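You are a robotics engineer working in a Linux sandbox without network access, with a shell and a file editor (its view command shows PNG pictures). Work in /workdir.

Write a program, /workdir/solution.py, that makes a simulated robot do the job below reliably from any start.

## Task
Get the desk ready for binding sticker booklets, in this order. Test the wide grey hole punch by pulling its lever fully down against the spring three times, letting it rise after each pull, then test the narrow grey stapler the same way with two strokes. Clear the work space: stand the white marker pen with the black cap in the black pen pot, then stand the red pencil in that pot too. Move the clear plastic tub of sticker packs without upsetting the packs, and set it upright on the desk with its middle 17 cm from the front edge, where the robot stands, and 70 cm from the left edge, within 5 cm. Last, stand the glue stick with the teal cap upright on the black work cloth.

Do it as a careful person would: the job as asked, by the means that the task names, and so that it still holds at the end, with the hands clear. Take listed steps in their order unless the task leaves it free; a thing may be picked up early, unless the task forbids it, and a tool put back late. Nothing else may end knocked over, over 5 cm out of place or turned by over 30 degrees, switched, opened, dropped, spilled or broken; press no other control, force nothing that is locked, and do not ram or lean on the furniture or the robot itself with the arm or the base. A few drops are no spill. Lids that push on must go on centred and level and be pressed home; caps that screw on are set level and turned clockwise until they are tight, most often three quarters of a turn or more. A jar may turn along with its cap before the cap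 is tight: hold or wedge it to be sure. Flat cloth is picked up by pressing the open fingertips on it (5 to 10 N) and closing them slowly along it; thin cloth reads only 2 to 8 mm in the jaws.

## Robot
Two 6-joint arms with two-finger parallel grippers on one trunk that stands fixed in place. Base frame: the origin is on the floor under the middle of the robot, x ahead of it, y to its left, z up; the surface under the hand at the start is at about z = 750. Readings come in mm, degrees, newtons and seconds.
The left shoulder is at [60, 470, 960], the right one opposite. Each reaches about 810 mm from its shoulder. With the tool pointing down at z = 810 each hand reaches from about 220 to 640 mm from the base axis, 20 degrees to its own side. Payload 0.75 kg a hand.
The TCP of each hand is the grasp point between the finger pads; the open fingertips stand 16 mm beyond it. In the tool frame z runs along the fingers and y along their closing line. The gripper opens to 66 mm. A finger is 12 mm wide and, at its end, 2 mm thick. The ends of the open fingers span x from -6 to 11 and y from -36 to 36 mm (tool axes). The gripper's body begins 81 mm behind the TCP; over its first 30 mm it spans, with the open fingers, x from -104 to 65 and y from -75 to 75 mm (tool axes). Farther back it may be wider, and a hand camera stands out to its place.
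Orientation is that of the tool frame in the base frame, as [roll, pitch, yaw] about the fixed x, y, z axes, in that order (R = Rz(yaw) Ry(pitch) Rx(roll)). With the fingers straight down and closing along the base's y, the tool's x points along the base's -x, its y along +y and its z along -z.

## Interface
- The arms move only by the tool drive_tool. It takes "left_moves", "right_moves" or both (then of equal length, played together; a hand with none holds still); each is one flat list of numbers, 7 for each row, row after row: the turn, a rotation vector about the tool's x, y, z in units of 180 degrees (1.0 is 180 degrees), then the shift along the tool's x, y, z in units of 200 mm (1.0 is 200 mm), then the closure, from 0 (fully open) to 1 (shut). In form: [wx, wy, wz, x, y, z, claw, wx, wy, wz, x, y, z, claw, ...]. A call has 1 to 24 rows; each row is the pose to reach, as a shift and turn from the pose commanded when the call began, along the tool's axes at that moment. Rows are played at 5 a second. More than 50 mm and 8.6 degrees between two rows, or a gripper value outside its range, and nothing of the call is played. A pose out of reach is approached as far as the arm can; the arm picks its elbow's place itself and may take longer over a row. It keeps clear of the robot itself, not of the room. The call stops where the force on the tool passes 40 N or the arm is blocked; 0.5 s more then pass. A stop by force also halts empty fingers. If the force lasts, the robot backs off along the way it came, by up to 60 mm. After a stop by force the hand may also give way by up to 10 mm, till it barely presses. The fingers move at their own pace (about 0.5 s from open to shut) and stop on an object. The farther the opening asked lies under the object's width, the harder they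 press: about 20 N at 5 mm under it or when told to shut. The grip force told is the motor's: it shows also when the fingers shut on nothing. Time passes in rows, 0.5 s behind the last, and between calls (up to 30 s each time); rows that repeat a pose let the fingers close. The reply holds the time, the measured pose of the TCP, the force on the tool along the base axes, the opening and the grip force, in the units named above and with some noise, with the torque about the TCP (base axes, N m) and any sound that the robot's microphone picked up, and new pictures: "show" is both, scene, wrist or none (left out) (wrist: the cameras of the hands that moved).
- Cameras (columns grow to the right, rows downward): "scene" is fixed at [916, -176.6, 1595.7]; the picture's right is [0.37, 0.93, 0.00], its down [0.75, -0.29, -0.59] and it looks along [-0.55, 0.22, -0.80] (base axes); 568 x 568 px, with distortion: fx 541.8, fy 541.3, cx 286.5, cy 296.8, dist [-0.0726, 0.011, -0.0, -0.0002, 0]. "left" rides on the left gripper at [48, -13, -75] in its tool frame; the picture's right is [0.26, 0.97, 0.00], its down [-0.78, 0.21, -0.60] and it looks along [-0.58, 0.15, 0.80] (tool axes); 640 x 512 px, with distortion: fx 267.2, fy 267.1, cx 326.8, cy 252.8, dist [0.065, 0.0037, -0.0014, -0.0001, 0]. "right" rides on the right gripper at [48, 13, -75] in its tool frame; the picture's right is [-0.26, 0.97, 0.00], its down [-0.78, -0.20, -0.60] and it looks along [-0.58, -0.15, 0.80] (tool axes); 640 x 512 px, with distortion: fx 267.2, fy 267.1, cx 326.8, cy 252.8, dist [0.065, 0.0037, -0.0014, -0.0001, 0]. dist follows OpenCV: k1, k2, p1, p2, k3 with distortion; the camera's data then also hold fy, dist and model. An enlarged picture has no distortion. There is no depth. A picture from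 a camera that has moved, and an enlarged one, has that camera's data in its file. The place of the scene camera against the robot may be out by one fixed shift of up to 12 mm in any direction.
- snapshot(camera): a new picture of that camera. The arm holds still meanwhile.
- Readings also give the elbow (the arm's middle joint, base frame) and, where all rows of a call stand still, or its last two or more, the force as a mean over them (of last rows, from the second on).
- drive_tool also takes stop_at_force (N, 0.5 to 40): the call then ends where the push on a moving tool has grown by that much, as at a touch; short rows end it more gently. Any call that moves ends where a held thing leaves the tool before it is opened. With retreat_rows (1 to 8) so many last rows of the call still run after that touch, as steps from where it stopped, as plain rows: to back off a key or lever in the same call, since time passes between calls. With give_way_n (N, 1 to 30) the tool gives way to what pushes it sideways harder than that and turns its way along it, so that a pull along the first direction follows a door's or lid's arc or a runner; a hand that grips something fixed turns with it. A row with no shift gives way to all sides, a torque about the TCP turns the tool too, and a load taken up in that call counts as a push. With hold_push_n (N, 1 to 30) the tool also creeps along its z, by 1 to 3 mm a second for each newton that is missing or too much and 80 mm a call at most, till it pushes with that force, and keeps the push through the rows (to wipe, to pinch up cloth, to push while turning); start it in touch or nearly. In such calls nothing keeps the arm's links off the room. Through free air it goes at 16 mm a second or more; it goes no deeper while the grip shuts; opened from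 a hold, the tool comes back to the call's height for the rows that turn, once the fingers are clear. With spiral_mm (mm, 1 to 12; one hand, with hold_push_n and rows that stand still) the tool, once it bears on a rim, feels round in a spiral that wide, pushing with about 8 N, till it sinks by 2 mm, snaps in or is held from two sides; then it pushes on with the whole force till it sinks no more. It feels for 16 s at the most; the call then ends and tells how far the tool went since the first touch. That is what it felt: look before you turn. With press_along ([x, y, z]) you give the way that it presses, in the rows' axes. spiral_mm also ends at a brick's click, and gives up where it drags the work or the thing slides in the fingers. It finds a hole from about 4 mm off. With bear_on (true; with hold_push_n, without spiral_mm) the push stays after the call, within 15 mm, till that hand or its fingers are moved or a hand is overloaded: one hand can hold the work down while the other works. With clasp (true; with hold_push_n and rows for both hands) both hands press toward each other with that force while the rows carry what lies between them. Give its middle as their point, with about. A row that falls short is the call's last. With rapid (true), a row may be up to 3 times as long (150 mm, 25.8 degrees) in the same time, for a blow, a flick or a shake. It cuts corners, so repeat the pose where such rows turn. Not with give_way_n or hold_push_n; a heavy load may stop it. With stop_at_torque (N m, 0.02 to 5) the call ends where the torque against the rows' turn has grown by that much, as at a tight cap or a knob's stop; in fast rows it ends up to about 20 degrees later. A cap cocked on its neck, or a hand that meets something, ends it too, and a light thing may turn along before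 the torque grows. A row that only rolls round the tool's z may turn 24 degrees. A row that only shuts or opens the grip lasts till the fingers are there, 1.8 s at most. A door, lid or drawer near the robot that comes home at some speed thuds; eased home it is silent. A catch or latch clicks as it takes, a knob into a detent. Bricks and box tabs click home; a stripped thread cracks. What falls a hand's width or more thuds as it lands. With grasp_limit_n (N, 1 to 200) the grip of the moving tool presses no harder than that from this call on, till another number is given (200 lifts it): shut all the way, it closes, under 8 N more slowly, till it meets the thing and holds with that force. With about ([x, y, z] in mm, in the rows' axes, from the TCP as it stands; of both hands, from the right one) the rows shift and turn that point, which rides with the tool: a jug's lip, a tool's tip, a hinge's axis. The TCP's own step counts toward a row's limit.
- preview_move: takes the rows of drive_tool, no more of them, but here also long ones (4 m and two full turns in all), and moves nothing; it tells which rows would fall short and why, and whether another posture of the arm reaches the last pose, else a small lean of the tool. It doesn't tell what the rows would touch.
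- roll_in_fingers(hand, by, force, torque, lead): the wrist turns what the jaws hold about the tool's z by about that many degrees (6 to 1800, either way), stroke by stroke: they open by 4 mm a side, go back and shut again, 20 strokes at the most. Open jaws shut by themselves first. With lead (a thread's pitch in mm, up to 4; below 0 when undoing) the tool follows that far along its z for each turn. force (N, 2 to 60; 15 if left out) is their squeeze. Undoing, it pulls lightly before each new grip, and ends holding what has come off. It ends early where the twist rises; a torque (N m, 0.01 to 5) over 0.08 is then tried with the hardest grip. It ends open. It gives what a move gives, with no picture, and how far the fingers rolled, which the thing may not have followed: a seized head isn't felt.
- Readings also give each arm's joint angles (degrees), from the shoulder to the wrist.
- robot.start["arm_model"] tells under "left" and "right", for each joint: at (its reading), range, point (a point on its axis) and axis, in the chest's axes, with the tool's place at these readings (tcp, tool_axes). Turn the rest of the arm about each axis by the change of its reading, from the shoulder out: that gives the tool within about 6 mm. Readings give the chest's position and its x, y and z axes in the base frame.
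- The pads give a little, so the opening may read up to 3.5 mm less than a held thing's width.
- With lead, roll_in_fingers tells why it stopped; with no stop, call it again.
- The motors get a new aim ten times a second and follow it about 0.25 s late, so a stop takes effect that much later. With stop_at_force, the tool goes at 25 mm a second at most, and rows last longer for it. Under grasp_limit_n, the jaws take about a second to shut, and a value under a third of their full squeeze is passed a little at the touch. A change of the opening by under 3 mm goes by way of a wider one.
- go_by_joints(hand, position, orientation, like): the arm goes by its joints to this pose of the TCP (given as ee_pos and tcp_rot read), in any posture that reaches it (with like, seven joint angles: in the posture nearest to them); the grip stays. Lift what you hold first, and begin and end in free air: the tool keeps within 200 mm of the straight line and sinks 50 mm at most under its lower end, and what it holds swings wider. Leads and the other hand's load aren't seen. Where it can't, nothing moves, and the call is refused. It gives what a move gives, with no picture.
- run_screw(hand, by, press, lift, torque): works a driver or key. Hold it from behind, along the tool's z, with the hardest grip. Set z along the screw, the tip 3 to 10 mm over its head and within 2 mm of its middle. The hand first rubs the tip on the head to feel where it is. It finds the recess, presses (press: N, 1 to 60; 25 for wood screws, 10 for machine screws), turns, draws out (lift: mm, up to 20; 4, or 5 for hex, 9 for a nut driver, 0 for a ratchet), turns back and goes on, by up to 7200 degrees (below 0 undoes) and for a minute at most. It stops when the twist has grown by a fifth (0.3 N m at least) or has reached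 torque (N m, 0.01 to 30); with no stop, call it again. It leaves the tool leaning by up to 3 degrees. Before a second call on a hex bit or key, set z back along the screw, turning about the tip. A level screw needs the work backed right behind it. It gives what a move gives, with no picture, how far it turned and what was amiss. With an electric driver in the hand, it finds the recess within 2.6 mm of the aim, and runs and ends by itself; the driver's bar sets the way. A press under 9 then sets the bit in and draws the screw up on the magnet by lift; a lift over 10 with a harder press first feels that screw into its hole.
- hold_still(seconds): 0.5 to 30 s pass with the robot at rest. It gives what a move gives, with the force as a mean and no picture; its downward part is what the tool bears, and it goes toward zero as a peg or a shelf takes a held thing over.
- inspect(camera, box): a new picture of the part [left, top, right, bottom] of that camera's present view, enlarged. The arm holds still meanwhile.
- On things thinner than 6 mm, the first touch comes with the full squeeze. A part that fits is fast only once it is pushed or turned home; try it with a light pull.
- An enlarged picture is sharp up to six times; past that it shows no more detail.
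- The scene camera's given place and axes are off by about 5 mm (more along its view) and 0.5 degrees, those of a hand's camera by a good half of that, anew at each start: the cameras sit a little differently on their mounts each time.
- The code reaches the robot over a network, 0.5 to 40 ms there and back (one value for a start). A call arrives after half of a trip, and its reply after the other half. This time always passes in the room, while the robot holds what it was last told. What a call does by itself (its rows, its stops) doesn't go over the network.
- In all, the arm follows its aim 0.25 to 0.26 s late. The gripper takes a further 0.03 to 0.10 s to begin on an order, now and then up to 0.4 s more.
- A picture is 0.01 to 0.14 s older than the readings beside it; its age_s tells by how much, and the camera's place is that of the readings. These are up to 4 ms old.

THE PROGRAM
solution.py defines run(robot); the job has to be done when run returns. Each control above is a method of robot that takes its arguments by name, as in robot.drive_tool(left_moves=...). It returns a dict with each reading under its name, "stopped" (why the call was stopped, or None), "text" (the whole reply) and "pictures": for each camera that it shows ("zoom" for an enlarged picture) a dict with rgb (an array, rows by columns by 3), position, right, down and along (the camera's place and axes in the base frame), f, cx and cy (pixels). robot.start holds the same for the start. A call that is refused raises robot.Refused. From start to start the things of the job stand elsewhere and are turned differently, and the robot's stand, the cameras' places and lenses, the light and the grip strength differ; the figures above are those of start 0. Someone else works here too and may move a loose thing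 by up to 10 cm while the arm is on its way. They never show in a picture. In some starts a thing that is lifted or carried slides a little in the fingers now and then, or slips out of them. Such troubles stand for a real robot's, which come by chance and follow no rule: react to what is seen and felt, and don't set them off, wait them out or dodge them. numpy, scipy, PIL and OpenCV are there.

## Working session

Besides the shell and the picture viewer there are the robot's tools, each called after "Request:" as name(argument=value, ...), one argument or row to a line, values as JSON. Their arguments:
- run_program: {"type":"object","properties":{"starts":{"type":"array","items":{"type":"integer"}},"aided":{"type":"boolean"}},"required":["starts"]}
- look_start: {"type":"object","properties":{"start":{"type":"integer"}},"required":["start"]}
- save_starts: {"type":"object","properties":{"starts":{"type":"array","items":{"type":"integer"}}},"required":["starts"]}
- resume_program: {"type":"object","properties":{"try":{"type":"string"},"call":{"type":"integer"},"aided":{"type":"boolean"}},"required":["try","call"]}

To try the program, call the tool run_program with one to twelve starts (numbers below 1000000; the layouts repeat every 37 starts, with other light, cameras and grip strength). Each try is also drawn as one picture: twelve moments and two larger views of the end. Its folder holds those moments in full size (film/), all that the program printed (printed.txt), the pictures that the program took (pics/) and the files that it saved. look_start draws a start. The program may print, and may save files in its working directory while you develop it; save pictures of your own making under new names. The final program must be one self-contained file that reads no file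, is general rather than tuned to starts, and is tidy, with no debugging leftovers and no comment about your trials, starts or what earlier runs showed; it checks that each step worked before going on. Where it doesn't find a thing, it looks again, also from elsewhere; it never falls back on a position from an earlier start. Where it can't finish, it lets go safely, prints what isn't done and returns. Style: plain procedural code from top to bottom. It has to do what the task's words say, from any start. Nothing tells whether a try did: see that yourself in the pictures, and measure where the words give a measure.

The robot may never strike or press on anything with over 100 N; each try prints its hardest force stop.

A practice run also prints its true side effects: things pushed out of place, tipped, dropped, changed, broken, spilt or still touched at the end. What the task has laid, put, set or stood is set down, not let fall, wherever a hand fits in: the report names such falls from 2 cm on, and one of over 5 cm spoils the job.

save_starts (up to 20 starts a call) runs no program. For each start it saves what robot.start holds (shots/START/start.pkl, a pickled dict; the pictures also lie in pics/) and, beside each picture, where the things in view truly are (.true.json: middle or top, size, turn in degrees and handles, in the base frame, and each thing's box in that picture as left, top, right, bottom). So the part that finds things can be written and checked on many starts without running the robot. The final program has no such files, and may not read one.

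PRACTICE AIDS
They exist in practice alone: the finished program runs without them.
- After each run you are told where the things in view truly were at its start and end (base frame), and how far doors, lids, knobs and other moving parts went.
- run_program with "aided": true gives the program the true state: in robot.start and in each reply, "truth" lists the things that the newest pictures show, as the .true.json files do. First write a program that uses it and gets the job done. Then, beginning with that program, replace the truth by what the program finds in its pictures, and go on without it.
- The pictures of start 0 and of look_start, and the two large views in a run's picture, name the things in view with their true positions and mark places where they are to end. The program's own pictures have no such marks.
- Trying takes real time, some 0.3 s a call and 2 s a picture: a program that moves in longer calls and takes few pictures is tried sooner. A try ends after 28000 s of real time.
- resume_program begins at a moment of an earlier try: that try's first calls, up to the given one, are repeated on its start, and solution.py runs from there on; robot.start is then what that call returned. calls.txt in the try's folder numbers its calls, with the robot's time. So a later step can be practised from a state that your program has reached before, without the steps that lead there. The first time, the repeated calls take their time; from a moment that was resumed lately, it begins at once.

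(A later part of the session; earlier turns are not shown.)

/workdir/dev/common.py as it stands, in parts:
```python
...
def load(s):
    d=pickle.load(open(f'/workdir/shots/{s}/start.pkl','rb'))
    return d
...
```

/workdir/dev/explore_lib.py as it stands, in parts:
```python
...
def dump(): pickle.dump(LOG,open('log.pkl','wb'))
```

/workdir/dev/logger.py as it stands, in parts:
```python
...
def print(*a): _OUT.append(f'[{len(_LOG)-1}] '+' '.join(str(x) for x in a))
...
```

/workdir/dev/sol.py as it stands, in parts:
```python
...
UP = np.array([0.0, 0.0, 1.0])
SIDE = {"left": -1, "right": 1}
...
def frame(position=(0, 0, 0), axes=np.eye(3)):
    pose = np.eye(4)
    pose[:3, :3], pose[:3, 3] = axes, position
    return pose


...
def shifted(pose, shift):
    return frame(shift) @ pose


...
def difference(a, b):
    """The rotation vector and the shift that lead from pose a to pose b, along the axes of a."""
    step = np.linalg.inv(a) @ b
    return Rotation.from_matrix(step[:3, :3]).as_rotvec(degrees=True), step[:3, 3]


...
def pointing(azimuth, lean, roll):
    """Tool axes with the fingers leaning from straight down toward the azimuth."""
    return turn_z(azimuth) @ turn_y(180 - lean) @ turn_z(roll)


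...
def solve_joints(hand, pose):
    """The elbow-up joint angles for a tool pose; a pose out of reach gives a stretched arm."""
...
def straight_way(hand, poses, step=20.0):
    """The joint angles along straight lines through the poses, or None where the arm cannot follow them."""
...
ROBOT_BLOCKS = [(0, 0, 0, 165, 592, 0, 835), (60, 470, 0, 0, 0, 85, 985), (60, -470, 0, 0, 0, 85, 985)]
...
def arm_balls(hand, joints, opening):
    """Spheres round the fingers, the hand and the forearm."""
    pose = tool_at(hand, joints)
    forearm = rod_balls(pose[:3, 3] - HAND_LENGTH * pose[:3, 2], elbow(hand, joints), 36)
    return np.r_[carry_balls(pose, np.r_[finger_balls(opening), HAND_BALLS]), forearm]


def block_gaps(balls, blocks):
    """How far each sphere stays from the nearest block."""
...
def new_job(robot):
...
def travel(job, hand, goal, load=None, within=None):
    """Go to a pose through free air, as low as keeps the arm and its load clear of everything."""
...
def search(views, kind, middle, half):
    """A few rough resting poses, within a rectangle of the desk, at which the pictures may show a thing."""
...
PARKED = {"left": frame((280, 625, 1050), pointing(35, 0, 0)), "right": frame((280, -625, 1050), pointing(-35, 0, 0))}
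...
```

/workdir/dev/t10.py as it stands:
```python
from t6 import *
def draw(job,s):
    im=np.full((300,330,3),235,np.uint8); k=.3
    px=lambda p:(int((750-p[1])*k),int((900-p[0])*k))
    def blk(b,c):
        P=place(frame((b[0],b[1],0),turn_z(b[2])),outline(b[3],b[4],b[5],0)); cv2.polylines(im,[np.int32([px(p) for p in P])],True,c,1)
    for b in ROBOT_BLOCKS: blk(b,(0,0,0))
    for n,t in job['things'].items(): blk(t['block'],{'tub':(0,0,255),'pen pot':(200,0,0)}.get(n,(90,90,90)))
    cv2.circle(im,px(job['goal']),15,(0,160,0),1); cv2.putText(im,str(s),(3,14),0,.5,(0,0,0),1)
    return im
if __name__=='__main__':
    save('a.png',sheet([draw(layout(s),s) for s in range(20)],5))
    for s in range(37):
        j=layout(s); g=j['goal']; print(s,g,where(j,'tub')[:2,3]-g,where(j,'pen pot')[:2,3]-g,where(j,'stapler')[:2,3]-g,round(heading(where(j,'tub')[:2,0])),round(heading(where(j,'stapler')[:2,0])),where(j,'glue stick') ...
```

```bash
cd /workdir; cat dev/parts/80_tub.py dev/parts/85_glue.py dev/parts/90_run.py; cat dev/logger.py dev/build.py; cat dev/o.sh; cat dev/calls.py
```

```text
# ----------------------------------------------------------------------------------------------------- tub

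# The packs lean away from the front wall, which leaves room to pinch that wall from above.
TUB_WALL, TUB_RIM, WALL_THICKNESS = 73.0, 66.0, 3.0
TUB_SHAPE = np.c_[outline(89, 53.5, 15, 6, 40), np.full(40, 6)]
TUB_SAG, TUB_WEIGHT = 6.0, 6.5


def wall_grip(tub, along, fingers, side):
    """The tool pose astride the tub's front wall, with the fingers pointing this way."""
    across = side * unit(tub[:3, 1] - (tub[:3, 1] @ fingers) * fingers)
    return frame(place(tub, [along, TUB_WALL, TUB_RIM - 22]), np.c_[np.cross(across, fingers), across, fingers])


def wall_room(job, hand, pose, opening):
    """How far the hand stays from the other things, and its body from the top of the tub."""
    body = carry_balls(pose, HAND_BALLS)
    return min(min(room_at(job, hand, shifted(pose, rise * UP), opening, "tub") for rise in (0, 45)),
               (body[:, 2] - body[:, 3]).min() - DESK - TUB_RIM)


def pinches(job, least_ease):
    """The grips by which the tub can be carried level, each as worth, hand and pose; the best comes first."""
    tub, options = where(job, "tub"), []
    for hand in SIDE:
        for lean in range(-30, 31, 10):
            for side in (1, -1):
                fingers = unit(tub[:3, :3] @ np.tan(np.radians([lean, -TUB_SAG, -45])))
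                pose = wall_grip(tub, 0, fingers, side)
                room = wall_room(job, hand, pose, 26)
                if room > 4 and ease(hand, pose) > least_ease:
                    options.append((min(room, 15) + min(ease(hand, pose), 20) - abs(lean) / 2, hand, pose))
    return sorted(options, key=lambda option: -option[0])


def best_pull(job, hand, pose):
    """The worth and the shift of the best pull from a pose. It runs through the tub's middle, so as not to turn it."""
    tub, options = where(job, "tub"), [(-999.0, np.zeros(3))]
    for length in (70, 100, 130):
        way = length * unit((pose[:3, 3] - tub[:3, 3]) * [1, 1, 0])
        room = min(wall_room(job, hand, shifted(pose, part * way), 36) for part in (0, 0.5, 1))
        gap = min(block_gaps(carry_balls(shifted(tub, part * way), TUB_SHAPE), blocks_but(job, "tub")).min()
                  for part in (0.3, 0.6, 0.9))
        reach = np.linalg.norm(place(tub, [0, TUB_WALL, 0]) + way - shoulder(hand))
        if min(room, gap) > 4:
            options.append((min(room, 15) + min(gap, 25) - max(reach, 520) / 4, way))
    return max(options, key=lambda option: option[0])


def pulls(job):
    """The poses, with open fingers astride the front wall, from which a leaning hand can draw the tub nearer."""
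    tub, options = where(job, "tub"), []
    for hand in SIDE:
        for along, lean, side in product(range(-50, 51, 25), (25, 32, 39, 46), (1, -1)):
            fingers = pointing(heading(tub[:3, 3] - shoulder(hand)), lean, 0)[:, 2]
            pose = shifted(wall_grip(tub, along, fingers, side), 2 * tub[:3, 1] + 3 * UP)
            worth, way = best_pull(job, hand, pose)
            if way.any():
                options.append((worth + 2 * min(ease(hand, pose), 14) - lean / 4, hand, pose))
    return sorted(options, key=lambda option: -option[0])


def first_of(options):
    if not options:
        raise RuntimeError("no hand gets at the tub")
    return options[0][1:]


def pull_nearer(job):
    hand, pose = approach(job, "tub", lambda job, name: first_of(pulls(job)), 70)
    way, back = best_pull(job, hand, pose)[1], -50 * pose[:3, 2]
    set_fingers(job, hand, 36)
    if move(job, hand, shifted(pose, back), within=2.0) or move(job, hand, pose, step=6.0, learn=False) \
            or true_pose(job, hand)[2, 3] - pose[2, 3] > 8:
        raise RuntimeError("the fingers did not get over the tub's wall")
    move(job, hand, shifted(pose, way), step=7.0, learn=False)
    drawn = (true_pose(job, hand)[:3, 3] - pose[:3, 3]) * [1, 1, 0]
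    drawn -= 14 * unit(drawn)
    TRACE("pulled", way, drawn, true_pose(job, hand)[2, 3] - pose[2, 3], job["reading"]["stopped"], job["reading"][hand + "_ft_force"])
    note(job, "tub", shifted(where(job, "tub"), drawn))
    move(job, hand, shifted(pose, drawn), step=6.0, learn=False)
    move(job, hand, shifted(pose, drawn + back), step=10.0)


def plan_tub_way(job, hand, pose, height):
    """The tool poses that take the tub, raised by this much, between the things to its goal, or None.

    The cheapest way is sought on a grid of shifts and turns; nearness to a thing and a stretched arm cost extra.
    """
    tub, blocks = where(job, "tub"), blocks_but(job, "tub")
    middle, to_goal = tub[:3, 3], (job["tub_goal"] - tub[:3, 3])[:2]
    xs, ys = (10.0 * np.arange(min(far // 10, 0) - 8, max(far // 10, 0) + 9) for far in to_goal)
    turns, shifts = np.arange(-120, 121, 6), level_grid(xs, ys, 0)
    balls = np.r_[carry_balls(tub, TUB_SHAPE), carry_balls(pose, np.r_[finger_balls(10)[2::2], HAND_BALLS])]

    def turned(turn):
        return frame(middle, turn_z(turn)) @ frame(-middle)

    def gaps_at(turn, offsets):
        moved = carry_balls(turned(turn), balls) + np.pad(offsets.reshape(-1, 1, 3), ((0, 0), (0, 0), (0, 1)))
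        return block_gaps(moved.reshape(-1, 4), blocks).reshape(*offsets.shape[:-1], -1).min(-1)

    def crowding(gaps):
        return (np.maximum(28 - gaps, 0) / 3) ** 2 + 1e3 * (gaps < 3)

    gaps = np.stack([gaps_at(turn, shifts + height * UP) for turn in turns], -1)
    wrists = np.array([place(turned(turn) @ pose, [0, 0, -HAND_LENGTH]) for turn in turns])
    reach = np.linalg.norm(shifts[:, :, None] + wrists - shoulder(hand), axis=-1)
    extra = crowding(gaps) + np.maximum(np.abs(reach - 360) - 165, 0) ** 2 / 10
    off = np.linalg.norm(shifts[..., :2] - to_goal, axis=-1)
    ends, near = np.full(gaps.shape, 1e9), off < 30
    ends[near] = off[near, None] ** 2 / 2 + 8 * crowding(np.stack([gaps_at(turn, shifts[near]) for turn in turns], -1))
    steps = 10 * np.linalg.norm(np.indices((3, 3, 3)) - 1, axis=0)
    cost = ends
    for _ in range(110):
        cost = np.minimum(cost, grey_erosion(cost, structure=-steps, mode="nearest") + extra)
    nodes = [(int(np.abs(xs).argmin()), int(np.abs(ys).argmin()), len(turns) // 2)]
    padded = np.pad(cost, 1, constant_values=1e9)
    while cost[nodes[-1]] < ends[nodes[-1]]:
        around = padded[tuple(slice(k, k + 3) for k in nodes[-1])] + steps
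        around[1, 1, 1] = np.inf
        nodes.append(tuple(np.add(nodes[-1], np.unravel_index(around.argmin(), around.shape)) - 1))
    TRACE("way", hand, height, len(nodes), round(cost[nodes[0]]), "gap", round(min(gaps[node] for node in nodes)), "end", off[nodes[-1][:2]], turns[nodes[-1][2]], "reach", round(max(reach[node] for node in nodes)))
    if min(gaps[node] for node in nodes[3:] + nodes[-1:]) < 6 or ends[nodes[-1]] > 2e3:
        return None
    stations = np.array([[xs[i], ys[j], turns[k]] for i, j, k in nodes[:1] * 2 + nodes + nodes[-1:] * 2])
    return [shifted(turned(turn) @ pose, [x, y, height]) for x, y, turn in uniform_filter1d(stations, 5, axis=0, mode="nearest")]


def plan_carry(job):
    """A pinch, a height and a way for the tub: just over the desk if it fits through there, else over the stapler."""
    for height in (16, 80):
        for _, hand, pose in pinches(job, 4)[:4]:
            way = plan_tub_way(job, hand, pose, height)
            if way is not None and straight_way(hand, way) is not None:
                return hand, pose, height, way
    raise RuntimeError("there is no way for the tub")


def carry_tub(job):
    approach(job, "tub", lambda job, name: first_of(pinches(job, 4)), 70)
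    hand, pose, height, way = plan_carry(job)
    park(job, OTHER[hand])
    travel(job, hand, shifted(pose, 70 * UP))
    take(job, "tub", hand, pose, WALL_THICKNESS, 24, TUB_SHAPE, clear=48)
    job[hand]["weight"] = TUB_WEIGHT
    check_grip(job, move(job, hand, way[0], step=4.0, learn=False))
    zoom(job, "scene", held_pose(job)[:3, 3], 200); TRACE("lifted", true_pose(job, hand)[:3, 3] - way[0][:3, 3], job["reading"][hand + "_ft_force"]); TRUE(job, "sticker tub")
    for part in np.array_split(np.array(way), len(way) // 14 + 1):
        joints = straight_way(hand, [true_pose(job, hand), *part])
        check_grip(job, joints is None or follow(job, hand, joints, learn=False))
        job["tub_front"] = held_pose(job)[:3, 1]
        zoom(job, "scene", held_pose(job)[:3, 3], 200); TRACE("carry", true_pose(job, hand)[:3, 3] - part[-1][:3, 3], held_pose(job)[:3, 3], heading(held_pose(job)[:2, 0]), opening_of(job, hand)); TRUE(job, "sticker tub")
    set_down(job, shifted(way[-1], -height * UP))


def tub_at_goal(job):
    """Look whether the tub stands upright at its goal, with room to spare for the error of the measure."""
    park(job, *SIDE)
    look(job, "scene")
    views = [zoom(job, "scene", where(job, "tub")[:3, 3], 240)] if "tub" in job["things"] else [None]
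    if views[0] is None or not spot(job, "tub", views):
        find_again(job, "tub")
    TRACE("off", where(job, "tub")[:3, 3] - job["tub_goal"]); TRUE(job, "sticker tub")
    return np.linalg.norm((where(job, "tub")[:3, 3] - job["tub_goal"])[:2]) < 33


def move_tub(job):
    if tub_at_goal(job):
        return
    for least_ease in (13, 8, 4):
        if not pinches(job, least_ease) and pulls(job):
            pull_nearer(job)
    carry_tub(job)
    if not tub_at_goal(job):
        raise RuntimeError("the tub does not stand at its goal")


# ---------------------------------------------------------------------------------------------- glue stick

CLOTH_XS, CLOTH_YS = np.arange(200, 850, 5.0), np.arange(-800, 801, 5.0)


def cloth_margins(job, views):
    """How far each spot of the desk lies inside the largest black patch, which is the bare part of the cloth."""
    dark = gather(views, "dark", level_grid(CLOTH_XS, CLOTH_YS, DESK + 2))[0]
    black = cv2.morphologyEx(np.uint8(dark > 0.5), cv2.MORPH_CLOSE, np.ones((3, 3)))
    margins = 5 * cv2.distanceTransform(np.pad(black, 1), cv2.DIST_L2, 5)[1:-1, 1:-1]
    patches = cv2.connectedComponents(np.uint8(margins > 10))[1]
    return margins * (patches == patches.flat[margins.argmax()])


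def find_cloth(job):
    park(job, *SIDE)
    margins = cloth_margins(job, [look(job, "scene")])
    if margins.max() < 45:
        margins = cloth_margins(job, look_round(job, 15))
    if margins.max() < 45:
        raise RuntimeError("the work cloth was not found")
    return margins


def cloth_spot(job, hand, margins):
    """A spot well inside the cloth, clear of the things and within easy reach."""
    spots = level_grid(CLOTH_XS, CLOTH_YS, DESK)
    gaps = block_gaps(np.pad(spots.reshape(-1, 3), ((0, 0), (0, 1))), blocks_but(job, "glue stick")).reshape(margins.shape)
    reach = np.linalg.norm((spots - shoulder(hand))[..., :2], axis=-1)
    worth = np.minimum(np.minimum(margins, gaps - 20), 60) - reach / 20 - np.maximum(reach - 510, 0) / 2 - 1e3 * (margins < 25)
    return spots.reshape(-1, 3)[worth.argmax()]


def plan_top_grip(job, name, hand):
    """The hand's pose round the cap of the standing glue stick."""
    cap, options = place(where(job, name), [KINDS[name]["length"] / 2 - 22, 0, 0]), []
    for lean in (0, 15, 30):
        for roll in range(-180, 180, 15):
            pose = frame(cap, pointing(heading(cap - shoulder(hand)), lean, 0) @ turn_z(roll))
            room = min(room_at(job, hand, shifted(pose, rise * UP), 50, name) for rise in (0, 60))
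            across = abs(np.sin(np.radians(roll))) * lean
            options.append((min(room, 25) + min(ease(hand, pose), 20) / 2 - lean / 3 - across - abs(roll) / 40, room, pose))
    _, room, pose = max(options, key=lambda option: option[0])
    if room < 0:
        raise RuntimeError(f"no hand gets at the {name}")
    return hand, pose


def take_glue(job, hand, foot):
    """Take the glue stick by its cap, whether it stands or has fallen over."""
    name = "glue stick"

    def plan(job, name):
        if not stands(where(job, name)):
            raise RuntimeError(f"the {name} has fallen over")
        return plan_top_grip(job, name, hand)

    if stands(where(job, name)):
        _, pose = approach(job, name, plan, 75)
        take(job, name, hand, pose, 2 * KINDS[name]["radius"], 50, rod_shape(name), clear=50)
        job["grip"]["held"][1, 3], job["grip"]["end"] = 0, 1
        lift(job, 25)
    else:
        take_by_end(job, name, hand, foot + 20 * UP)


def plan_standing(job, foot):
    """The azimuth of the fingers at which the held glue stick is best stood on this spot."""
    hand, now, options = job["grip"]["hand"], true_pose(job, job["grip"]["hand"]), []
    for azimuth in range(-180, 180, 10):
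        pose = upright_over(job, foot, azimuth)
        room = min(room_at(job, hand, shifted(pose, rise * UP), 50) for rise in (0, 40))
        options.append((min(room, 25) + min(ease(hand, pose), 20) - np.linalg.norm(difference(now, pose)[0]) / 20, room, azimuth))
    _, room, azimuth = max(options)
    if room < 0:
        raise RuntimeError("the hand cannot get over the cloth")
    return azimuth


def glue_on_cloth(job, margins):
    """Look whether the glue stick stands upright, with the cloth all round it."""
    name = "glue stick"
    park(job, *SIDE)
    look(job, "scene")
    views = [zoom(job, "scene", where(job, name)[:3, 3], 190)] if name in job["things"] else [None]
    if views[0] is None or not spot(job, name, views):
        find_again(job, name)
    x, y = where(job, name)[:2, 3]
    TRUE(job, name)
    return stands(where(job, name)) and margins[np.abs(CLOTH_XS - x).argmin(), np.abs(CLOTH_YS - y).argmin()] > 20


def stand_glue(job):
    if "cloth" not in job:
        job["cloth"] = find_cloth(job)
    if glue_on_cloth(job, job["cloth"]):
        return
    hand = min(SIDE, key=lambda side: np.linalg.norm(shoulder(side) - where(job, "glue stick")[:3, 3]))
    foot = cloth_spot(job, hand, job["cloth"])
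    take_glue(job, hand, foot)
    azimuth = plan_standing(job, foot)
    carry(job, upright_over(job, foot + 20 * UP, azimuth), within=2.0)
    set_down(job, upright_over(job, foot + UP, azimuth))
    if not glue_on_cloth(job, job["cloth"]):
        raise RuntimeError("the glue stick does not stand on the cloth")


# ------------------------------------------------------------------------------------------------- the job

STEPS = [("finding the things", survey, ()),
         ("testing the hole punch", test_lever, ("hole punch", 3)),
         ("testing the stapler", test_lever, ("stapler", 2)),
         ("standing the marker in the pen pot", stand_in_pot, ("marker",)),
         ("standing the pencil in the pen pot", stand_in_pot, ("pencil",)),
         ("moving the tub", move_tub, ()),
         ("standing the glue stick on the cloth", stand_glue, ())]
ATTEMPTS = 6


def attempt(job, step, *arguments):
    """Carry out a step. True if it worked; otherwise say what went wrong."""
    try:
        step(job, *arguments)
        return True
    except (RuntimeError, job["robot"].Refused) as trouble:
        print(f"Trouble: {trouble}.")
        return False


def run(robot):
    job = new_job(robot)
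    for number, (_, step, arguments) in enumerate(STEPS):
        for _ in range(ATTEMPTS):
            if attempt(job, let_go) and attempt(job, refresh) and attempt(job, step, *arguments):
                break
        else:
            attempt(job, let_go)
            print("Not done: " + ", ".join(text for text, _, _ in STEPS[number:]) + ".")
            return
    attempt(job, let_go)
    print("All done.")


import pickle as _pickle, time as _time, traceback as _tb
_LOG=[]; _JOB={}
class _Robot:
    def __init__(s,r):
        s.r=r; s.start=r.start; s.Refused=r.Refused; s.note('start',{},r.start)
    def note(s,name,kw,r):
        d={k:v for k,v in r.items() if k!='pictures'}; d['pictures']={c:{k:v for k,v in p.items() if k!='rgb'} for c,p in r.get('pictures',{}).items()}
        d['call']=name; d['kw']=kw; d['n']=len(_LOG); d['stack']=[f.name for f in _tb.extract_stack()[:-2]][-7:]
        if 'job' in _JOB:
            j=_JOB['job']; d['aim']={h:j[h]['aim'].copy() for h in SIDE}
        _LOG.append(d)
    def __getattr__(s,name):
        def f(**kw):
            r=getattr(s.r,name)(**kw); s.note(name,kw,r); return r
        return f
_print=print; _OUT=[]
def print(*a): _OUT.append(f'[{len(_LOG)-1}] '+' '.join(str(x) for x in a))
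TRACE=print
def TRUE(job,*names):
    T=[e for e in _LOG if 'truth' in e]
    for t in (T[-1]['truth'] if T else []):
        if t['name'] in(names or ('marker pen','pencil')): print('   TRUE',t['name'],t.get('centre',t.get('top')),'yaw',t.get('yaw',''),'tilt',t.get('tilt',''),t.get('foot_top_z',''))
np.set_printoptions(precision=1,suppress=True,linewidth=200)
_new_job=new_job
def new_job(robot):
    _JOB['job']=_new_job(robot); return _JOB['job']
_run=run
def run(robot):
    try: _run(_Robot(robot))
    except Exception: print(_tb.format_exc()); _print('CRASH')
    finally:
        j=_JOB['job']; _LOG[0]['errors']=np.concatenate([j['scene_error']]+[j[h][k] for h in SIDE for k in('offsets','mount_error','base_error')])
        _pickle.dump(_LOG,open('log.pkl','wb')); open('out.txt','w').write('\n'.join(_OUT)+'\n')
import sys,glob
out=''.join(open(f).read() for f in sorted(glob.glob('/workdir/dev/parts/*.py')))
open('/workdir/dev/sol.py','w').write(out)
for f in sys.argv[1:]: out+=open('/workdir/dev/'+f).read()
open('/workdir/solution.py','w').write(out)
#!/bin/sh
# o.sh DIR [lo hi]
awk -v lo=${2:-0} -v hi=${3:-99999} '{n=substr($1,2)+0; if(n>=lo&&n<=hi) print}' /workdir/runs/$1/out.txt | grep -v "^\[[0-9]*\] pen \|TRUE p\|TRUE m" | sed 's/array(//g; s/np.float64//g; s/\])/]/g; s/  */ /g; s/\(\.[0-9][0-9]\)[0-9]*/\1/g' | cut -c1-170
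from ds import *
import pickle
d,h,lo,hi=sys.argv[1],sys.argv[2],int(sys.argv[3]),int(sys.argv[4]); L=pickle.load(open(f'/workdir/runs/{d}/log.pkl','rb'))
job=new_job(R0(L[0])); set_errors(job,L[0]['errors'])
for e in L[lo:hi+1]:
    if 'left_ee_pos' in e:
        job['reading']=e; p=true_pose(job,h); nx=L[min(e['n']+1,len(L)-1)]
        tr=[(t['centre'],t.get('tilt')) for t in e.get('truth',[]) if t['name'] in sys.argv[5:]]
        print(e['n'],'%.1f'%e['clock'],'/'.join([s for s in e['stack'] if s not in('play','follow','run','attempt')][-2:]),p[:3,3],'aim',nx['aim'][h][:3,3]-e[h+'_ee_pos'],'j3',round(read_joints(job,h)[2]),'w',e[h+'_gripper_width'],'F',e[h+'_ft_force'],(e['stopped'] or '')[:75],*tr)
```

```bash
cd /workdir/dev; ./o.sh 011_start26 | sed -n 1,200p | grep -n "Trouble\|take" | head -20; python3 - <<'E'
import pickle
L=pickle.load(open('/workdir/runs/011_start26/log.pkl','rb'))
print(len(L))
import re
seen=0
for e in L:
    t=e.get('text','')
    if 'itself' in t or 'short' in t or 'reach' in t:
        seen+=1
        if seen<5: print(e['n'], t[:700].replace('\n',' | '))
print(seen)
E
```

```text
29:[114] take marker ([-0.4, 0.7, -0.2], [ 3.1, 1.9, -3.8]) 15.7 [7.5, 6.2, 4.1]
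34:[137] take marker ([-0.2, 0.4, 0.2], [0.3, 0.2, 0.7]) 19.0 [-6.4, 6.6, 5.6]
49:[182] Trouble: the fingers did not get round the pencil.
51:[195] Trouble: the fingers did not get round the pencil.
53:[208] Trouble: the fingers did not get round the pencil.
55:[221] Trouble: the fingers did not get round the pencil.
57:[234] Trouble: the fingers did not get round the pencil.
59:[247] Trouble: the fingers did not get round the pencil.
250
180 clock: 369.3 | left_ee_pos: [265.5, 14.9, 801.2] | left_tcp_rot: [179.0, 31.2, 161.9] | left_ft_force: [-0.9, -2.9, 5.8] | left_wrist_torque: [0.33, -0.05, 0.25] | left_gripper_width: 28.1 | left_grasp_force: 0.1 | left_joint angles: [76.0, 34.2, 0.0, 98.2, -44.5, 39.8, 91.2] | left_elbow: [113.3, 259.7, 1173.2] | left hand out of reach, approached as far as the arm can: row 3 (row 3: the arm would meet the robot's body; short by 3.0 mm and 0.0 degrees) | right_ee_pos: [280.7, -625.0, 1053.9] | right_tcp_rot: [178.4, -0.4, 147.7] | right_ft_force: [3.8, -1.6, -1.3] | right_wrist_torque: [-0.17, -0.12, -0.02] | right_gripper_width: 38.2 | right_grasp_force: 0.0 | right_joint angles: [-36.3, -16.5, 0.0, 108.6, 1.6, 88.4, -4.
181 clock: 370.2 | left_ee_pos: [265.5, 15.1, 800.7] | left_tcp_rot: [178.9, 31.2, 161.8] | left_ft_force: [0.1, -2.4, 6.1] | left_wrist_torque: [0.28, 0.03, 0.25] | left_gripper_width: 28.1 | left_grasp_force: 0.0 | left_joint angles: [76.0, 34.3, 0.0, 98.2, -44.5, 39.7, 91.2] | left_elbow: [113.3, 259.7, 1173.2] | left hand out of reach, approached as far as the arm can: row 2 (row 2: the arm would meet the robot's body; short by 12.0 mm and 1.0 degrees) | right_ee_pos: [280.7, -625.2, 1054.1] | right_tcp_rot: [178.4, -0.4, 147.7] | right_ft_force: [3.6, -1.6, -3.5] | right_wrist_torque: [-0.12, -0.09, -0.04] |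 right_gripper_width: 38.2 | right_grasp_force: 0.2 | right_joint angles: [-36.3, -16.5, 0.0, 108.6, 1.6, 88.4, -4.1
182 clock: 372.2 | left_ee_pos: [264.6, 15.2, 800.1] | left_tcp_rot: [178.6, 31.3, 161.5] | left_ft_force: [-1.5, 2.2, 5.3] | left_wrist_torque: [0.33, -0.02, 0.25] | left_gripper_width: 28.1 | left_grasp_force: 0.0 | left_joint angles: [76.2, 34.4, 0.0, 98.2, -44.8, 39.9, 91.4] | left_elbow: [110.3, 257.8, 1174.5] | left hand out of reach, approached as far as the arm can: row 7 (row 7: the arm would meet the robot's body; short by 6.0 mm and 0.0 degrees) | right_ee_pos: [280.6, -625.2, 1054.4] | right_tcp_rot: [178.4, -0.3, 147.7] | right_ft_force: [3.9, -2.2, -2.1] | right_wrist_torque: [-0.09, -0.07, -0.04] | right_gripper_width: 38.2 | right_grasp_force: 0.0 | right_joint angles: [-36.3, -16.6, 0.0, 108.6, 1.6, 88.5, -4.1
3
```

```bash
cd /workdir/dev; cat > x7.py <<'E'


def run(robot):
    job = new_job(robot)
    chance = np.random.default_rng(1)
    out = []
    for hand in ("right", "left"):
        travel(job, hand, PARKED[hand])
    for hand in ("left", "right"):
        s = -SIDE[hand]
        travel(job, hand, frame((380, 250 * s, 950), pointing(-30 * s, 10, 0)))
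        n = 0
        while n < 130:
            az, lean, roll = chance.uniform(-100, 100), chance.choice([0, 15, 25, 35, 45, 55]), chance.choice([0, 0, 180, 90, -90])
            y, z = chance.uniform(-150, 600) * s, chance.choice([765, 765, 800, 880])
            poses = [frame((x, y, z), pointing(az, lean, roll)) for x in np.linspace(420, 180, 22)]
            first = shifted(poses[0], 80 * UP)
            if not straight_way(hand, [job[hand]["aim"], first, poses[0], poses[-1]]):
                continue
            n += 1
            rows = []
            for pose in [first] + poses:
                turn, shift = difference(job[hand]["aim"], pose)
                rows += [*(turn / 180), *(shift / 200), 0.5]
            try:
                text = robot.preview_move(**{hand + "_moves": [float(v) for v in rows]})["text"]
            except robot.Refused as e:
                text = "REFUSED " + str(e)
            out.append((hand, az, lean, roll, y, z, poses, text))
        travel(job, hand, PARKED[hand])
    import pickle
    pickle.dump(out, open("probe.pkl", "wb"))
E
python3 build.py x7.py; grep -n "TRACE\|TRUE" x7.py; ./o.sh 011_start5 120 145; python3 calls.py 011_start5 left 130 140
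```

```text
[120] down ([ 0.3, 0.3, -0.1], [ 1.1, -0.6, 1.7]) [-7.3, 7.3, 4.7]
[120] TRUE sticker tub [589.0, 27.0, 783.0] yaw -135.0 tilt 0 [750.0, 816.0]
[120] TRUE glue stick [340.0, -280.0, 798.0] yaw 54.0 tilt 0 [750.0, 847.0]
[127] fit ['marker'] [338.6 200.4 759. ] 89 [0.68, 0.76, 0.62, 0.69]
[132] take marker ([0. , 0. , 0.1], [0.3, 1.2, 0.5]) 15.7 [-8.4, 0.3, 8.8]
[136] entry ((22.11), [-24. , -1.5, 0. ], 19.0, 42, (3.95), (4.31)) 1224
[137] Trouble: the left arm was stopped on its way.
[145] fit ['marker'] [340. 250.8 759. ] 87 [0.84, 0.6, 0.63, 0.16]
130 285.5 move/settle [340.4 266.3 782.6] aim [ 1.1  3.5 -4.3] j3 134 w 37.7 F [-8.9, 1.1, 7.8] 
131 287.5 take/move [340.2 266.3 769.6] aim [ 1.   3.6 -4.5] j3 134 w 37.7 F [-8.0, 1.9, 7.5] 
132 288.8 take/set_fingers [340.8 266.4 768.7] aim [ 0.4  3.5 -3.6] j3 133 w 15.7 F [-8.4, 0.3, 8.8] 
133 290.8 lift/move [341.9 266.7 809.9] aim [-0.6  2.   5. ] j3 135 w 15.7 F [9.5, -1.9, -10.5] 
134 295.2 watch_pot/travel [341.  266.6 810.8] aim [0.3 2.1 4.1] j3 135 w 15.7 F [6.9, -1.5, -10.6] 
135 299.3 watch_pot/travel [340.6 266.5 811.2] aim [0.7 2.2 3.7] j3 135 w 15.7 F [5.4, -0.9, -9.1] 
137 303.3 carry/travel [342.1 262.7 903.6] aim [0. 0. 0.] j3 132 w 0.2 F [7.0, -0.8, 1.1] stopped in row 10 (left hand): the held thing left the tool; the commanded 
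138 305.1 release/set_fingers [342.3 263.2 903.4] aim [-0.1 -0.4  0.2] j3 132 w 37.9 F [2.1, -0.6, -0.9] 
139 307.4 release/move [339.7 263.7 950.2] aim [ 3.1 -1.5  8.5] j3 129 w 37.9 F [1.5, -1.4, -8.6] 
140 310.9 park/travel [339.6 500.7 996.6] aim [4.7 1.1 9.6] j3 117 w 37.9 F [0.7, -0.8, -9.5] 
```

Request:
run_program(
  starts=[26],
  aided=true,
)

```text
start 26: the program ran to its end; ended at 50 s after 271 calls; force stops 0; side effects: none; picture: runs/012_start26/film.png
truly, at the start (base frame, mm): hole punch lever middle [330.0, -310.0, 808.0], turned to -0.0 degrees (shut 0.0, open 16.0); stapler arm middle [360.0, -131.0, 791.0], turned to -0.0 degrees (shut 0.0, open 9.0); marker pen middle [469.0, -41.0, 759.0], turned 90.0 degrees; pen pot top [552.0, 153.0, 754.0], turned 140.0 degrees; pencil middle [339.0, 5.0, 754.0], turned -14.0 degrees; sticker tub middle [639.0, -123.0, 783.0], turned -135.0 degrees; desk front strip top [275.0, -150.0, 750.0], turned -90.0 degrees; glue stick middle [383.0, -419.0, 798.0], turned -64.0 degrees; work cloth middle [567.0, -439.0, 751.0]; pencil middle [522.0, 141.0, 839.0], turned 21.0 degrees; hole punch middle [340.0, -310.0, 769.0], turned -90.0 degrees; pen middle [547.0, 125.0, 825.0], turned 76.0 degrees; pen middle [531.0, 171.0, 825.0], turned -38.0 degrees; stapler middle [360.0, -130.0, 766.0], turned -90.0 degrees; marker pen middle [563.0, 141.0, 821.0], turned -113.0 degrees; pen middle [556.0, 181.0, 825.0], turned -100.0 degrees
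truly, at the end (base frame, mm): hole punch lever middle [330.0, -310.0, 808.0], turned to -0.0 degrees (shut 0.0, open 16.0); stapler arm middle [360.0, -131.0, 791.0], turned to -0.0 degrees (shut 0.0, open 9.0); marker pen middle [469.0, -41.0, 759.0], turned 90.0 degrees; pen pot top [552.0, 153.0, 754.0], turned 140.0 degrees; pencil middle [339.0, 5.0, 754.0], turned -14.0 degrees; sticker tub middle [639.0, -123.0, 783.0], turned -135.0 degrees; desk front strip top [275.0, -150.0, 750.0], turned -90.0 degrees; glue stick middle [383.0, -419.0, 798.0], turned -64.0 degrees; work cloth middle [567.0, -439.0, 751.0]; index card middle [490.0, 640.0, 751.0], turned -87.0 degrees; hole punch middle [340.0, -310.0, 769.0], turned -90.0 degrees; index card middle [610.0, 640.0, 751.0], turned -90.0 degrees
truly, parts that move: hole punch lever turns from 0 (shut) to 16 (open) degrees: -0 at the start, -0 to -0 on the way, -0 at the end; stapler arm turns from 0 (shut) to 9 (open) degrees: -0 at the start, -0 to -0 on the way, -0 at the end; pen case lid turns from 0 (shut) to 115 (open) degrees: -0 at the start, -0 to -0 on the way, -0 at the end
```

```bash
cd /workdir/dev; python3 - <<'E'
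from ds import *
import pickle,re
P=pickle.load(open('/workdir/runs/012_start26/probe.pkl','rb'))
print(P[0][-1][:900]); print(P[1][-1][:900]); print(P[2][-1][:900])
E
```

```text
left hand would fall short: row 12, 13, 14, 15, 16, 17, 18, 19, 20, 21, 22, 23 (row 12: the arm would meet the robot's body; short by 4.0 mm and 0.0 degrees; no clear posture reaches the last pose from here)
left hand would fall short: row 18, 19, 20, 21, 22, 23 (row 18: the arm would meet the robot's body; short by 13.0 mm and 0.0 degrees; no clear posture reaches the last pose from here)
every row is in reach
```

```bash
cd /workdir/dev; cat > t15.py <<'E'
from ds import *
import pickle,re
P=pickle.load(open('/workdir/runs/012_start26/probe.pkl','rb'))
rows=[]
for hand,az,lean,roll,y,z,poses,text in P:
    m=re.search(r"\(row (\d+): ([^;]*); short by ([\d.]+)",text)
    def gap(p):
        b=arm_balls(hand,solve_joints(hand,p),33); g=block_gaps(b,ROBOT_BLOCKS); return g.min(),g.argmin(),b[g.argmin()]
    if m:
        r=int(m.group(1))
        if r<3: print('early',hand,round(az),lean,roll,round(y),z,text[-150:]); continue
        p=shifted(poses[r-2],[float(m.group(3)),0,0]); g=gap(p)
        rows.append((round(g[0]),hand,round(az),int(lean),int(roll),round(y),int(z),round(p[0,3]),int(g[1]),g[2].round(),m.group(2)[-20:]))
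    else: rows.append((round(gap(poses[-1])[0]),hand,round(az),int(lean),int(roll),round(y),int(z),'free'))
hit=sorted([r for r in rows if r[7]!='free'],key=lambda r:-r[0])
for r in hit[:28]: print(*r)
print(np.percentile([r[0] for r in hit],[0,10,25,50,75,90,100]), len(hit))
print('free',sorted(r[0] for r in rows if r[7]=='free')[:40])
E
python3 t15.py
```

```text
30 left -88 25 180 489 800 244 37 [187. 517. 892.  20.] eet the robot's body
29 left -37 15 -90 579 800 249 13 [208. 597. 842.  15.] eet the robot's body
28 left -44 25 180 586 800 250 32 [174. 581. 882.  20.] eet the robot's body
27 right 75 55 180 -586 765 241 27 [ 201. -613.  803.   15.] eet the robot's body
27 right 63 0 0 -539 800 236 13 [ 203. -534.  852.   15.] eet the robot's body
26 left 73 25 0 458 800 252 37 [183. 424. 882.  20.] eet the robot's body
25 right 88 35 180 -525 880 202 33 [ 145. -568.  966.   20.] eet the robot's body
25 right -76 15 180 -305 800 238 6 [ 203. -295.  849.   15.] eet the robot's body
25 right 66 0 0 -575 800 235 13 [ 202. -571.  852.   15.] eet the robot's body
24 left -58 15 90 -31 800 232 20 [204.   3. 842.  15.] eet the robot's body
24 left 72 0 0 382 800 234 13 [201. 382. 852.  15.] eet the robot's body
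24 right -23 15 -90 -342 800 249 37 [ 172. -323.  878.   20.] eet the robot's body
24 right -30 15 -90 -340 800 248 37 [ 174. -310.  878.   20.] eet the robot's body
24 right -26 15 -90 -356 800 249 37 [ 173. -331.  878.   20.] eet the robot's body
24 right -18 15 -90 -118 800 249 37 [ 170. -105.  878.   20.] eet the robot's body
24 right -88 25 180 -142 800 235 6 [ 202. -116.  845.   15.] eet the robot's body
22 left -98 0 0 24 800 230 20 [198.  23. 852.  15.] eet the robot's body
22 left 91 0 0 87 800 230 6 [198.  92. 852.  15.] eet the robot's body
22 right -90 15 180 -82 800 231 6 [199. -64. 849.  15.] eet the robot's body
21 left -78 15 90 106 800 215 20 [201. 148. 842.  15.] eet the robot's body
21 left 65 15 0 234 800 238 13 [199. 226. 848.  15.] eet the robot's body
20 left 46 0 0 95 800 225 13 [195. 109. 852.  15.] eet the robot's body
19 left 55 0 90 419 800 223 39 [175. 438. 886.  15.] eet the robot's body
19 right -40 0 0 -102 800 222 27 [ 194. -120.  852.   15.] eet the robot's body
19 right -39 0 0 -200 800 222 27 [ 194. -218.  852.   15.] eet the robot's body
19 right -85 35 0 -336 800 239 33 [ 177. -276.  872.   20.] eet the robot's body
18 left -56 15 0 -56 800 235 27 [195. -54. 848.  15.] eet the robot's body
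18 right 55 0 90 -73 800 220 27 [193. -92. 852.  15.] eet the robot's body
[-27.   -3.    3.5   9.   13.   20.4  30. ] 207
free [-24, -18, -18, -7, -5, 4, 6, 7, 9, 13, 16, 20, 21, 21, 22, 22, 22, 23, 23, 25, 25, 26, 27, 27, 27, 27, 27, 27, 27, 27, 27, 27, 27, 27, 27, 27, 27, 27, 28, 28]
```

```bash
cd /workdir/dev; cat t9.py; cat t6.py | head -30; cat t12.py; cat ed.py
```

```text
from t6 import *
for s in range(37):
    job=layout(s); o='%2d'%s
    for n in('marker','pencil'):
        B=where(job,'pen pot')[:3,3]+195*UP; g=best_end_grip(job,n,'left',where(job,n),B)
        if g: o+=' | %s %3.0f lean %2.0f x%+.0f end %+.0f'%(n[0],g[0],angle_between(g[1][:3,2],-UP),np.sign(g[1][2,0]),np.sign(place(np.linalg.inv(where(job,n)),g[1][:3,3])[0]))
        else:
            t=time.time()
            try: h,a,b=plan_relay(job,n,'left',B); o+=' | %s relay %s %s -> %s %.1fs'%(n[0],h,a[:2,3],b[:2,3],time.time()-t)
            except RuntimeError: o+=' | FAIL'
        del job['things'][n]
    print(o,flush=True)
from t2 import *
def layout(s):
    T={}
    for t in truth(s):
        if t.get('tilt',0)<20 and not(t['name']=='pen pot' and 'centre' in t): T.setdefault(t['name'],t)
    if 'pencil' not in T: T['pencil']={'centre':(247,360,754),'yaw':-66}
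    if 'hole punch' not in T: T['hole punch']={'centre':np.add(T['hole punch lever']['centre'],[10,0,0]),'yaw':-90}
    if 'stapler' not in T: T['stapler']={'centre':T['stapler arm']['centre'],'yaw':-90}
    if 'sticker tub' not in T: T['sticker tub']={'centre':np.add(T['desk front strip']['top'],[364,27,0]),'yaw':-135}
    if 'pen pot' not in T: T['pen pot']={'top':{28:(546,254,754),33:(543,388,754),15:(580,350,754)}[s]}
    job=new_job(R0(load(s)))
    for n in NAMES:
        c,y=tpose(T,n); k=KINDS[n]; p=shifted(frame(k['rests'][0][:3,3],turn_z(y or 0)@k['rests'][0][:3,:3]),[c[0],c[1],0]); put(job,n,p)
    d=T['desk front strip']['top']; job['goal']=np.array([d[0]-125+170,d[1]+200])
    b=where(job,'tub')@frame((0,185 if where(job,'tub')[0,1]>0 else -185,0)); job['keep_out']=[(*b[:2,3],heading(b[:2,0]),220,100,0,860)]
    return job
def put(job,n,p):
    f=KINDS[n]['footprint'] if p[2,0]<.5 else (0,0,13,97)
    job['things'][n]={'pose':p,'block':(*p[:2,3],heading(p[:2,0]),*f[:3],750+f[3])}
def options(job,name,hand='left'):
    k=KINDS[name]; rod=job['things'][name]['pose']; pot=job['things']['pen pot']['pose'][:3,3]; out=[]
    for end in(1,-1):
        inset=14 if name=='marker' else (18 if end==1 else 26)
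        for lean,roll in((50,0),(45,0),(40,0),(35,0),(30,0),(20,0),(35,180),(30,180),(20,180)):
            R=pointing(heading(-end*rod[:2,0]),lean,roll); g=place(rod,[end*(k['length']/2-inset),0,0]); g[2]=751
            pose=frame(g-R@[6 if roll==0 else -6,0,16],R); q=reach_joints(hand,pose)
            if q is None or reach_joints(hand,shifted(pose,45*UP)) is None: continue
            b=arm_balls(hand,q,2*k['radius']+16); gap=min(block_gaps(b,blocks_but(job,name)).min(),(b[14:,2]-b[14:,3]).min()-750)
            n=0
            for az in range(-180,180,10):
from t10 import *
import t2
TRACE=print
for f in (pulls,): f.__globals__['TRACE']=lambda *a:print('  ',*a)
ims=[]
for s in map(int,sys.argv[1:]):
    job=layout(s); job['tub_goal']=np.r_[job['goal'],750]
    for n in('marker','pencil'): del job['things'][n]
    note(job,'tub',where(job,'tub')); b=where(job,'tub')@frame((0,-185,0)); job['keep_out']=[(*b[:2,3],heading(b[:2,0]),220,100,0,860)]
    im=draw(job,s); t=time.time()
    for le in (13,8,4):
      if not pinches(job,le) and pulls(job):
        h,p=first_of(pulls(job)); w=best_pull(job,h,p)[1]; print(s,'pull',h,w,'lean',round(angle_between(p[:3,2],-UP)),solve_joints(h,p)); note(job,'tub',shifted(where(job,'tub'),w*.8))
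    try: h,p,z,way=plan_carry(job)
    except RuntimeError as e: print(e); ims.append(im); continue
    J=np.array(straight_way(h,way)); print(s,'carry',h,z,'lean',round(angle_between(p[:3,2],-UP)),J.min(0),J.max(0),'%.1fs'%(time.time()-t))
    held=np.linalg.inv(p)@where(job,'tub'); px=lambda p:(int((750-p[1])*.3),int((900-p[0])*.3))
    for w in way[::8]+way[-1:]:
        cv2.polylines(im,[np.int32([px(q) for q in place(w@held,outline(89,53.5,21,0))])],True,(200,120,0),1); cv2.circle(im,px(w[:3,3]),2,(0,0,0),-1)
    ims.append(im)
save('a.png',sheet(ims,4))
def sub(f,a,b):
    import glob
    p=glob.glob('/workdir/dev/parts/'+f+'*')[0]; s=open(p).read(); assert s.count(a)==1,(f,s.count(a),a); open(p,'w').write(s.replace(a,b))
def swap(f,a,b,new):
    import glob
    p=glob.glob('/workdir/dev/parts/'+f+'*')[0]; s=open(p).read(); i=s.index(a); j=s.index(b,i) if b else len(s); open(p,'w').write(s[:i]+new+s[j:])
```

```bash
cd /workdir/dev; ./o.sh 011_start0 115 260 | grep -v "fit \[" | head -70; python3 calls.py 011_start0 right 120 129;python3 calls.py 011_start0 left 120 129
```

```text
[127] take marker ([ 0.1, -0.1, 0. ], [-1.4, 0.6, -1.1]) 0.0 [-7.6, 1.4, 5.2]
[127] Trouble: the marker is not in the fingers.
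[143] take marker ([0.3, 0.1, 0.3], [-1.4, -1.4, 1.4]) 16.2 [-6.8, 2.3, 7.7]
[147] entry ((17.67), [-4.5, -1.5, 0. ], 19.0, 18, (2.57), (3.33)) 1188
[151] held True [5.3] [7.8] ([ 0. , -1.4, -0. ], [-8.5, 0.1, -0.9]) tip [512.2 344.9 933.6] axis [1.7 1. ]
[154] held True [5.1] [7.9] ([-0. , -0.1, -0. ], [-0. , -0.1, 0.3]) tip [512.8 346.7 903.1] axis [0.5 0.2]
[154] at [-1.7 -0.7 0.1] [0.0, 0.2, 6.6]
[159] held True [5.5] [6.8] ([0. , 1.6, 0.2], [0.4, 0.1, 0.6]) tip [517.5 348.4 848.4] axis [-1.3 -0.7]
[159] at [3. 1. 0.4] [-10.8, 8.4, -2.0]
[160] stage [-0.4 -1.8 69.8] [0.6, -1.8, 5.7]
[161] stage [ 1.1 -1.4 44.2] [0.5, -1.4, 5.5]
[162] bottom [ 0.3 0.2 19.2] [1.3, -1.5, 6.1]
[172] top red [ 14.3 7. 138.2] [ -0. 0.2 -57.3] 1.14
[172] top 1.0 [ -3.9 -3.1 138.8] [ 2.2 3. -57.2] 0.75
[184] take pencil ([ 0.2, 0.4, -0.1], [ 2.7, -1.1, -0.7]) 6.8 [-1.5, -2.1, 7.8]
[188] entry ((28.03), [-27. , -7.5, 0. ], 8.0, -48, (4.73), (8.09)) 1080
[193] held True [9.2] [8.5] ([-0. , -3.3, -0.2], [-0.3, 0.2, -4.1]) tip [499.6 343.5 943.9] axis [-2.5 1.8]
[197] held True [8.9] [8.8] ([-0. , 1.4, -0. ], [-0.8, 0.1, 1.5]) tip [489.4 342.8 902.1] axis [ 1.1 -0.9]
[197] at [-2.3 1.5 -0.9] [-1.3, 1.5, 4.7]
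[200] held True [8.] [8.9] ([ 0., -2., -0.], [ 4.8, -0.1, -1.9]) tip [494.7 340.2 852.1] axis [-1.2 1. ]
[200] at [ 3.1 -1.2 4.1] [0.8, 1.1, 6.0]
[201] stage [ 0.8 -3. 70.6] [0.6, 1.7, 7.4]
[202] stage [-0.5 -0.9 44.5] [-0.1, 0.7, 5.9]
[203] bottom [-0.7 1.1 8.6] [1.2, 1.0, 5.4]
[212] top red [ 15.8 10.2 139.9] [ -7.3 7. -56.4] 1.09
[212] top 1.0 [ 0.1 2.6 140.2] [ -3.1 -0.1 -57.2] 0.81
[212] pencil top [-27.4 3.6 148. ] 0.79
[217] off [ 310.2 -175.5 0. ]
[217] TRUE sticker tub [639.0, 127.0, 783.0] yaw -135.0 tilt 0 [750.0, 816.0]
[227] pulled [-89.2 45.3 0. ] [-74.9 38.6 0. ] 5.48 None [15.1, -8.0, -7.2]
[233] way left 16 32 2235 gap 0 end 11.85 120 reach 494
[233] way left 16 32 2228 gap 0 end 11.85 120 reach 520
[233] way left 16 32 2273 gap -1 end 11.85 120 reach 506
[233] way left 16 32 2365 gap -1 end 13.41 120 reach 531
[233] way left 80 25 428 gap 20 end 3.36 -18 reach 494
[238] take tub ([-0.1, 0.1, -0.2], [ 0.3, -0.2, -0.3]) 2.1 [-1.7, 0.4, 7.3]
[240] lifted [-2.7 1.5 -8.7] [3.5, -2.7, -14.8]
[240] TRUE sticker tub [557.0, 167.0, 846.0] yaw -136.0 tilt 7 [804.0, 887.0]
[241] Trouble: the tub is not in the fingers.
[248] off [ 142.5 -100.3 0. ]
[248] TRUE sticker tub [487.0, 181.0, 812.0] yaw -135.0 tilt 30 [746.0, 877.0]
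[253] way left 16 35 4831 gap -16 end 9.98 120 reach 522
[253] way left 16 36 4832 gap -16 end 9.98 120 reach 501
[253] way left 16 33 4833 gap -16 end 9.98 120 reach 525
[253] way left 16 31 5894 gap -16 end 12.00 120 reach 530
[253] way left 80 15 1494 gap -9 end 2.80 -24 reach 397
[258] take tub ([-0.3, 0.2, -0.1], [ 0.8, -0.6, -0.8]) 0.1 [-2.3, 1.9, 7.1]
[258] Trouble: the tub is not in the fingers.
120 270.8 approach/travel [ 277.2 -623.4 1048.6] aim [0.6 0.7 7.3] j3 111 w 0.0 F [2.6, -0.9, 0.3] 
121 274.5 approach/travel [ 277.2 -623.4 1048.7] aim [0.6 0.7 7.2] j3 110 w 0.0 F [3.8, -1.4, -0.2] 
124 277.3 take/set_fingers [ 277.2 -623.5 1048.6] aim [0.6 0.8 7.2] j3 111 w 0.0 F [2.0, -0.8, -0.4] 
125 278.8 take/move [ 277.2 -623.5 1048.6] aim [0.6 0.8 7.2] j3 111 w 0.0 F [1.8, -1.7, -1.1] 
126 280.8 take/move [ 277.2 -623.5 1048.7] aim [0.6 0.8 7.1] j3 111 w 0.0 F [2.3, -0.4, 0.2] 
127 282.1 take/set_fingers [ 277.2 -623.4 1048.7] aim [0.6 0.7 7.1] j3 111 w 0.0 F [2.6, -1.6, -0.2] 
128 283.4 release/set_fingers [ 277.2 -623.4 1048.8] aim [0.6 0.7 7. ] j3 111 w 0.0 F [1.4, -0.5, -0.5] 
129 285.6 release/move [ 277.1 -623.4 1048.8] aim [0.7 0.7 7. ] j3 111 w 0.0 F [2.2, -0.9, -1.1] 
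120 270.8 approach/travel [393.7 217.7 921.5] aim [0.3 1.8 7.4] j3 121 w 65.8 F [13.3, -4.9, -3.8] 
121 274.5 approach/travel [397.2 252.7 824.4] aim [-3.3  3.6 -6.2] j3 134 w 65.8 F [0.9, 1.2, 6.2] 
124 277.3 take/set_fingers [396.9 253.2 823.2] aim [-3.1  3.2 -5. ] j3 134 w 37.9 F [1.7, 0.3, 4.7] 
125 278.8 take/move [399.4 251.9 783.4] aim [ 0.7  2.3 -2.7] j3 133 w 37.9 F [-8.2, 2.4, 7.9] 
126 280.8 take/move [400.  252.6 771.9] aim [-0.1  2.1 -4.5] j3 133 w 37.9 F [-6.7, 1.1, 8.6] 
127 282.1 take/set_fingers [399.9 252.4 771.8] aim [-0.   2.2 -4.4] j3 133 w 0.0 F [-7.6, 1.4, 5.2] 
128 283.4 release/set_fingers [400.7 252.4 772.4] aim [-0.8  2.2 -5. ] j3 133 w 37.8 F [-5.5, 0.5, 6.5] 
129 285.6 release/move [400.7 251.1 824.9] aim [0.4 2.3 6.7] j3 133 w 37.8 F [9.4, -4.1, -10.7] 
```

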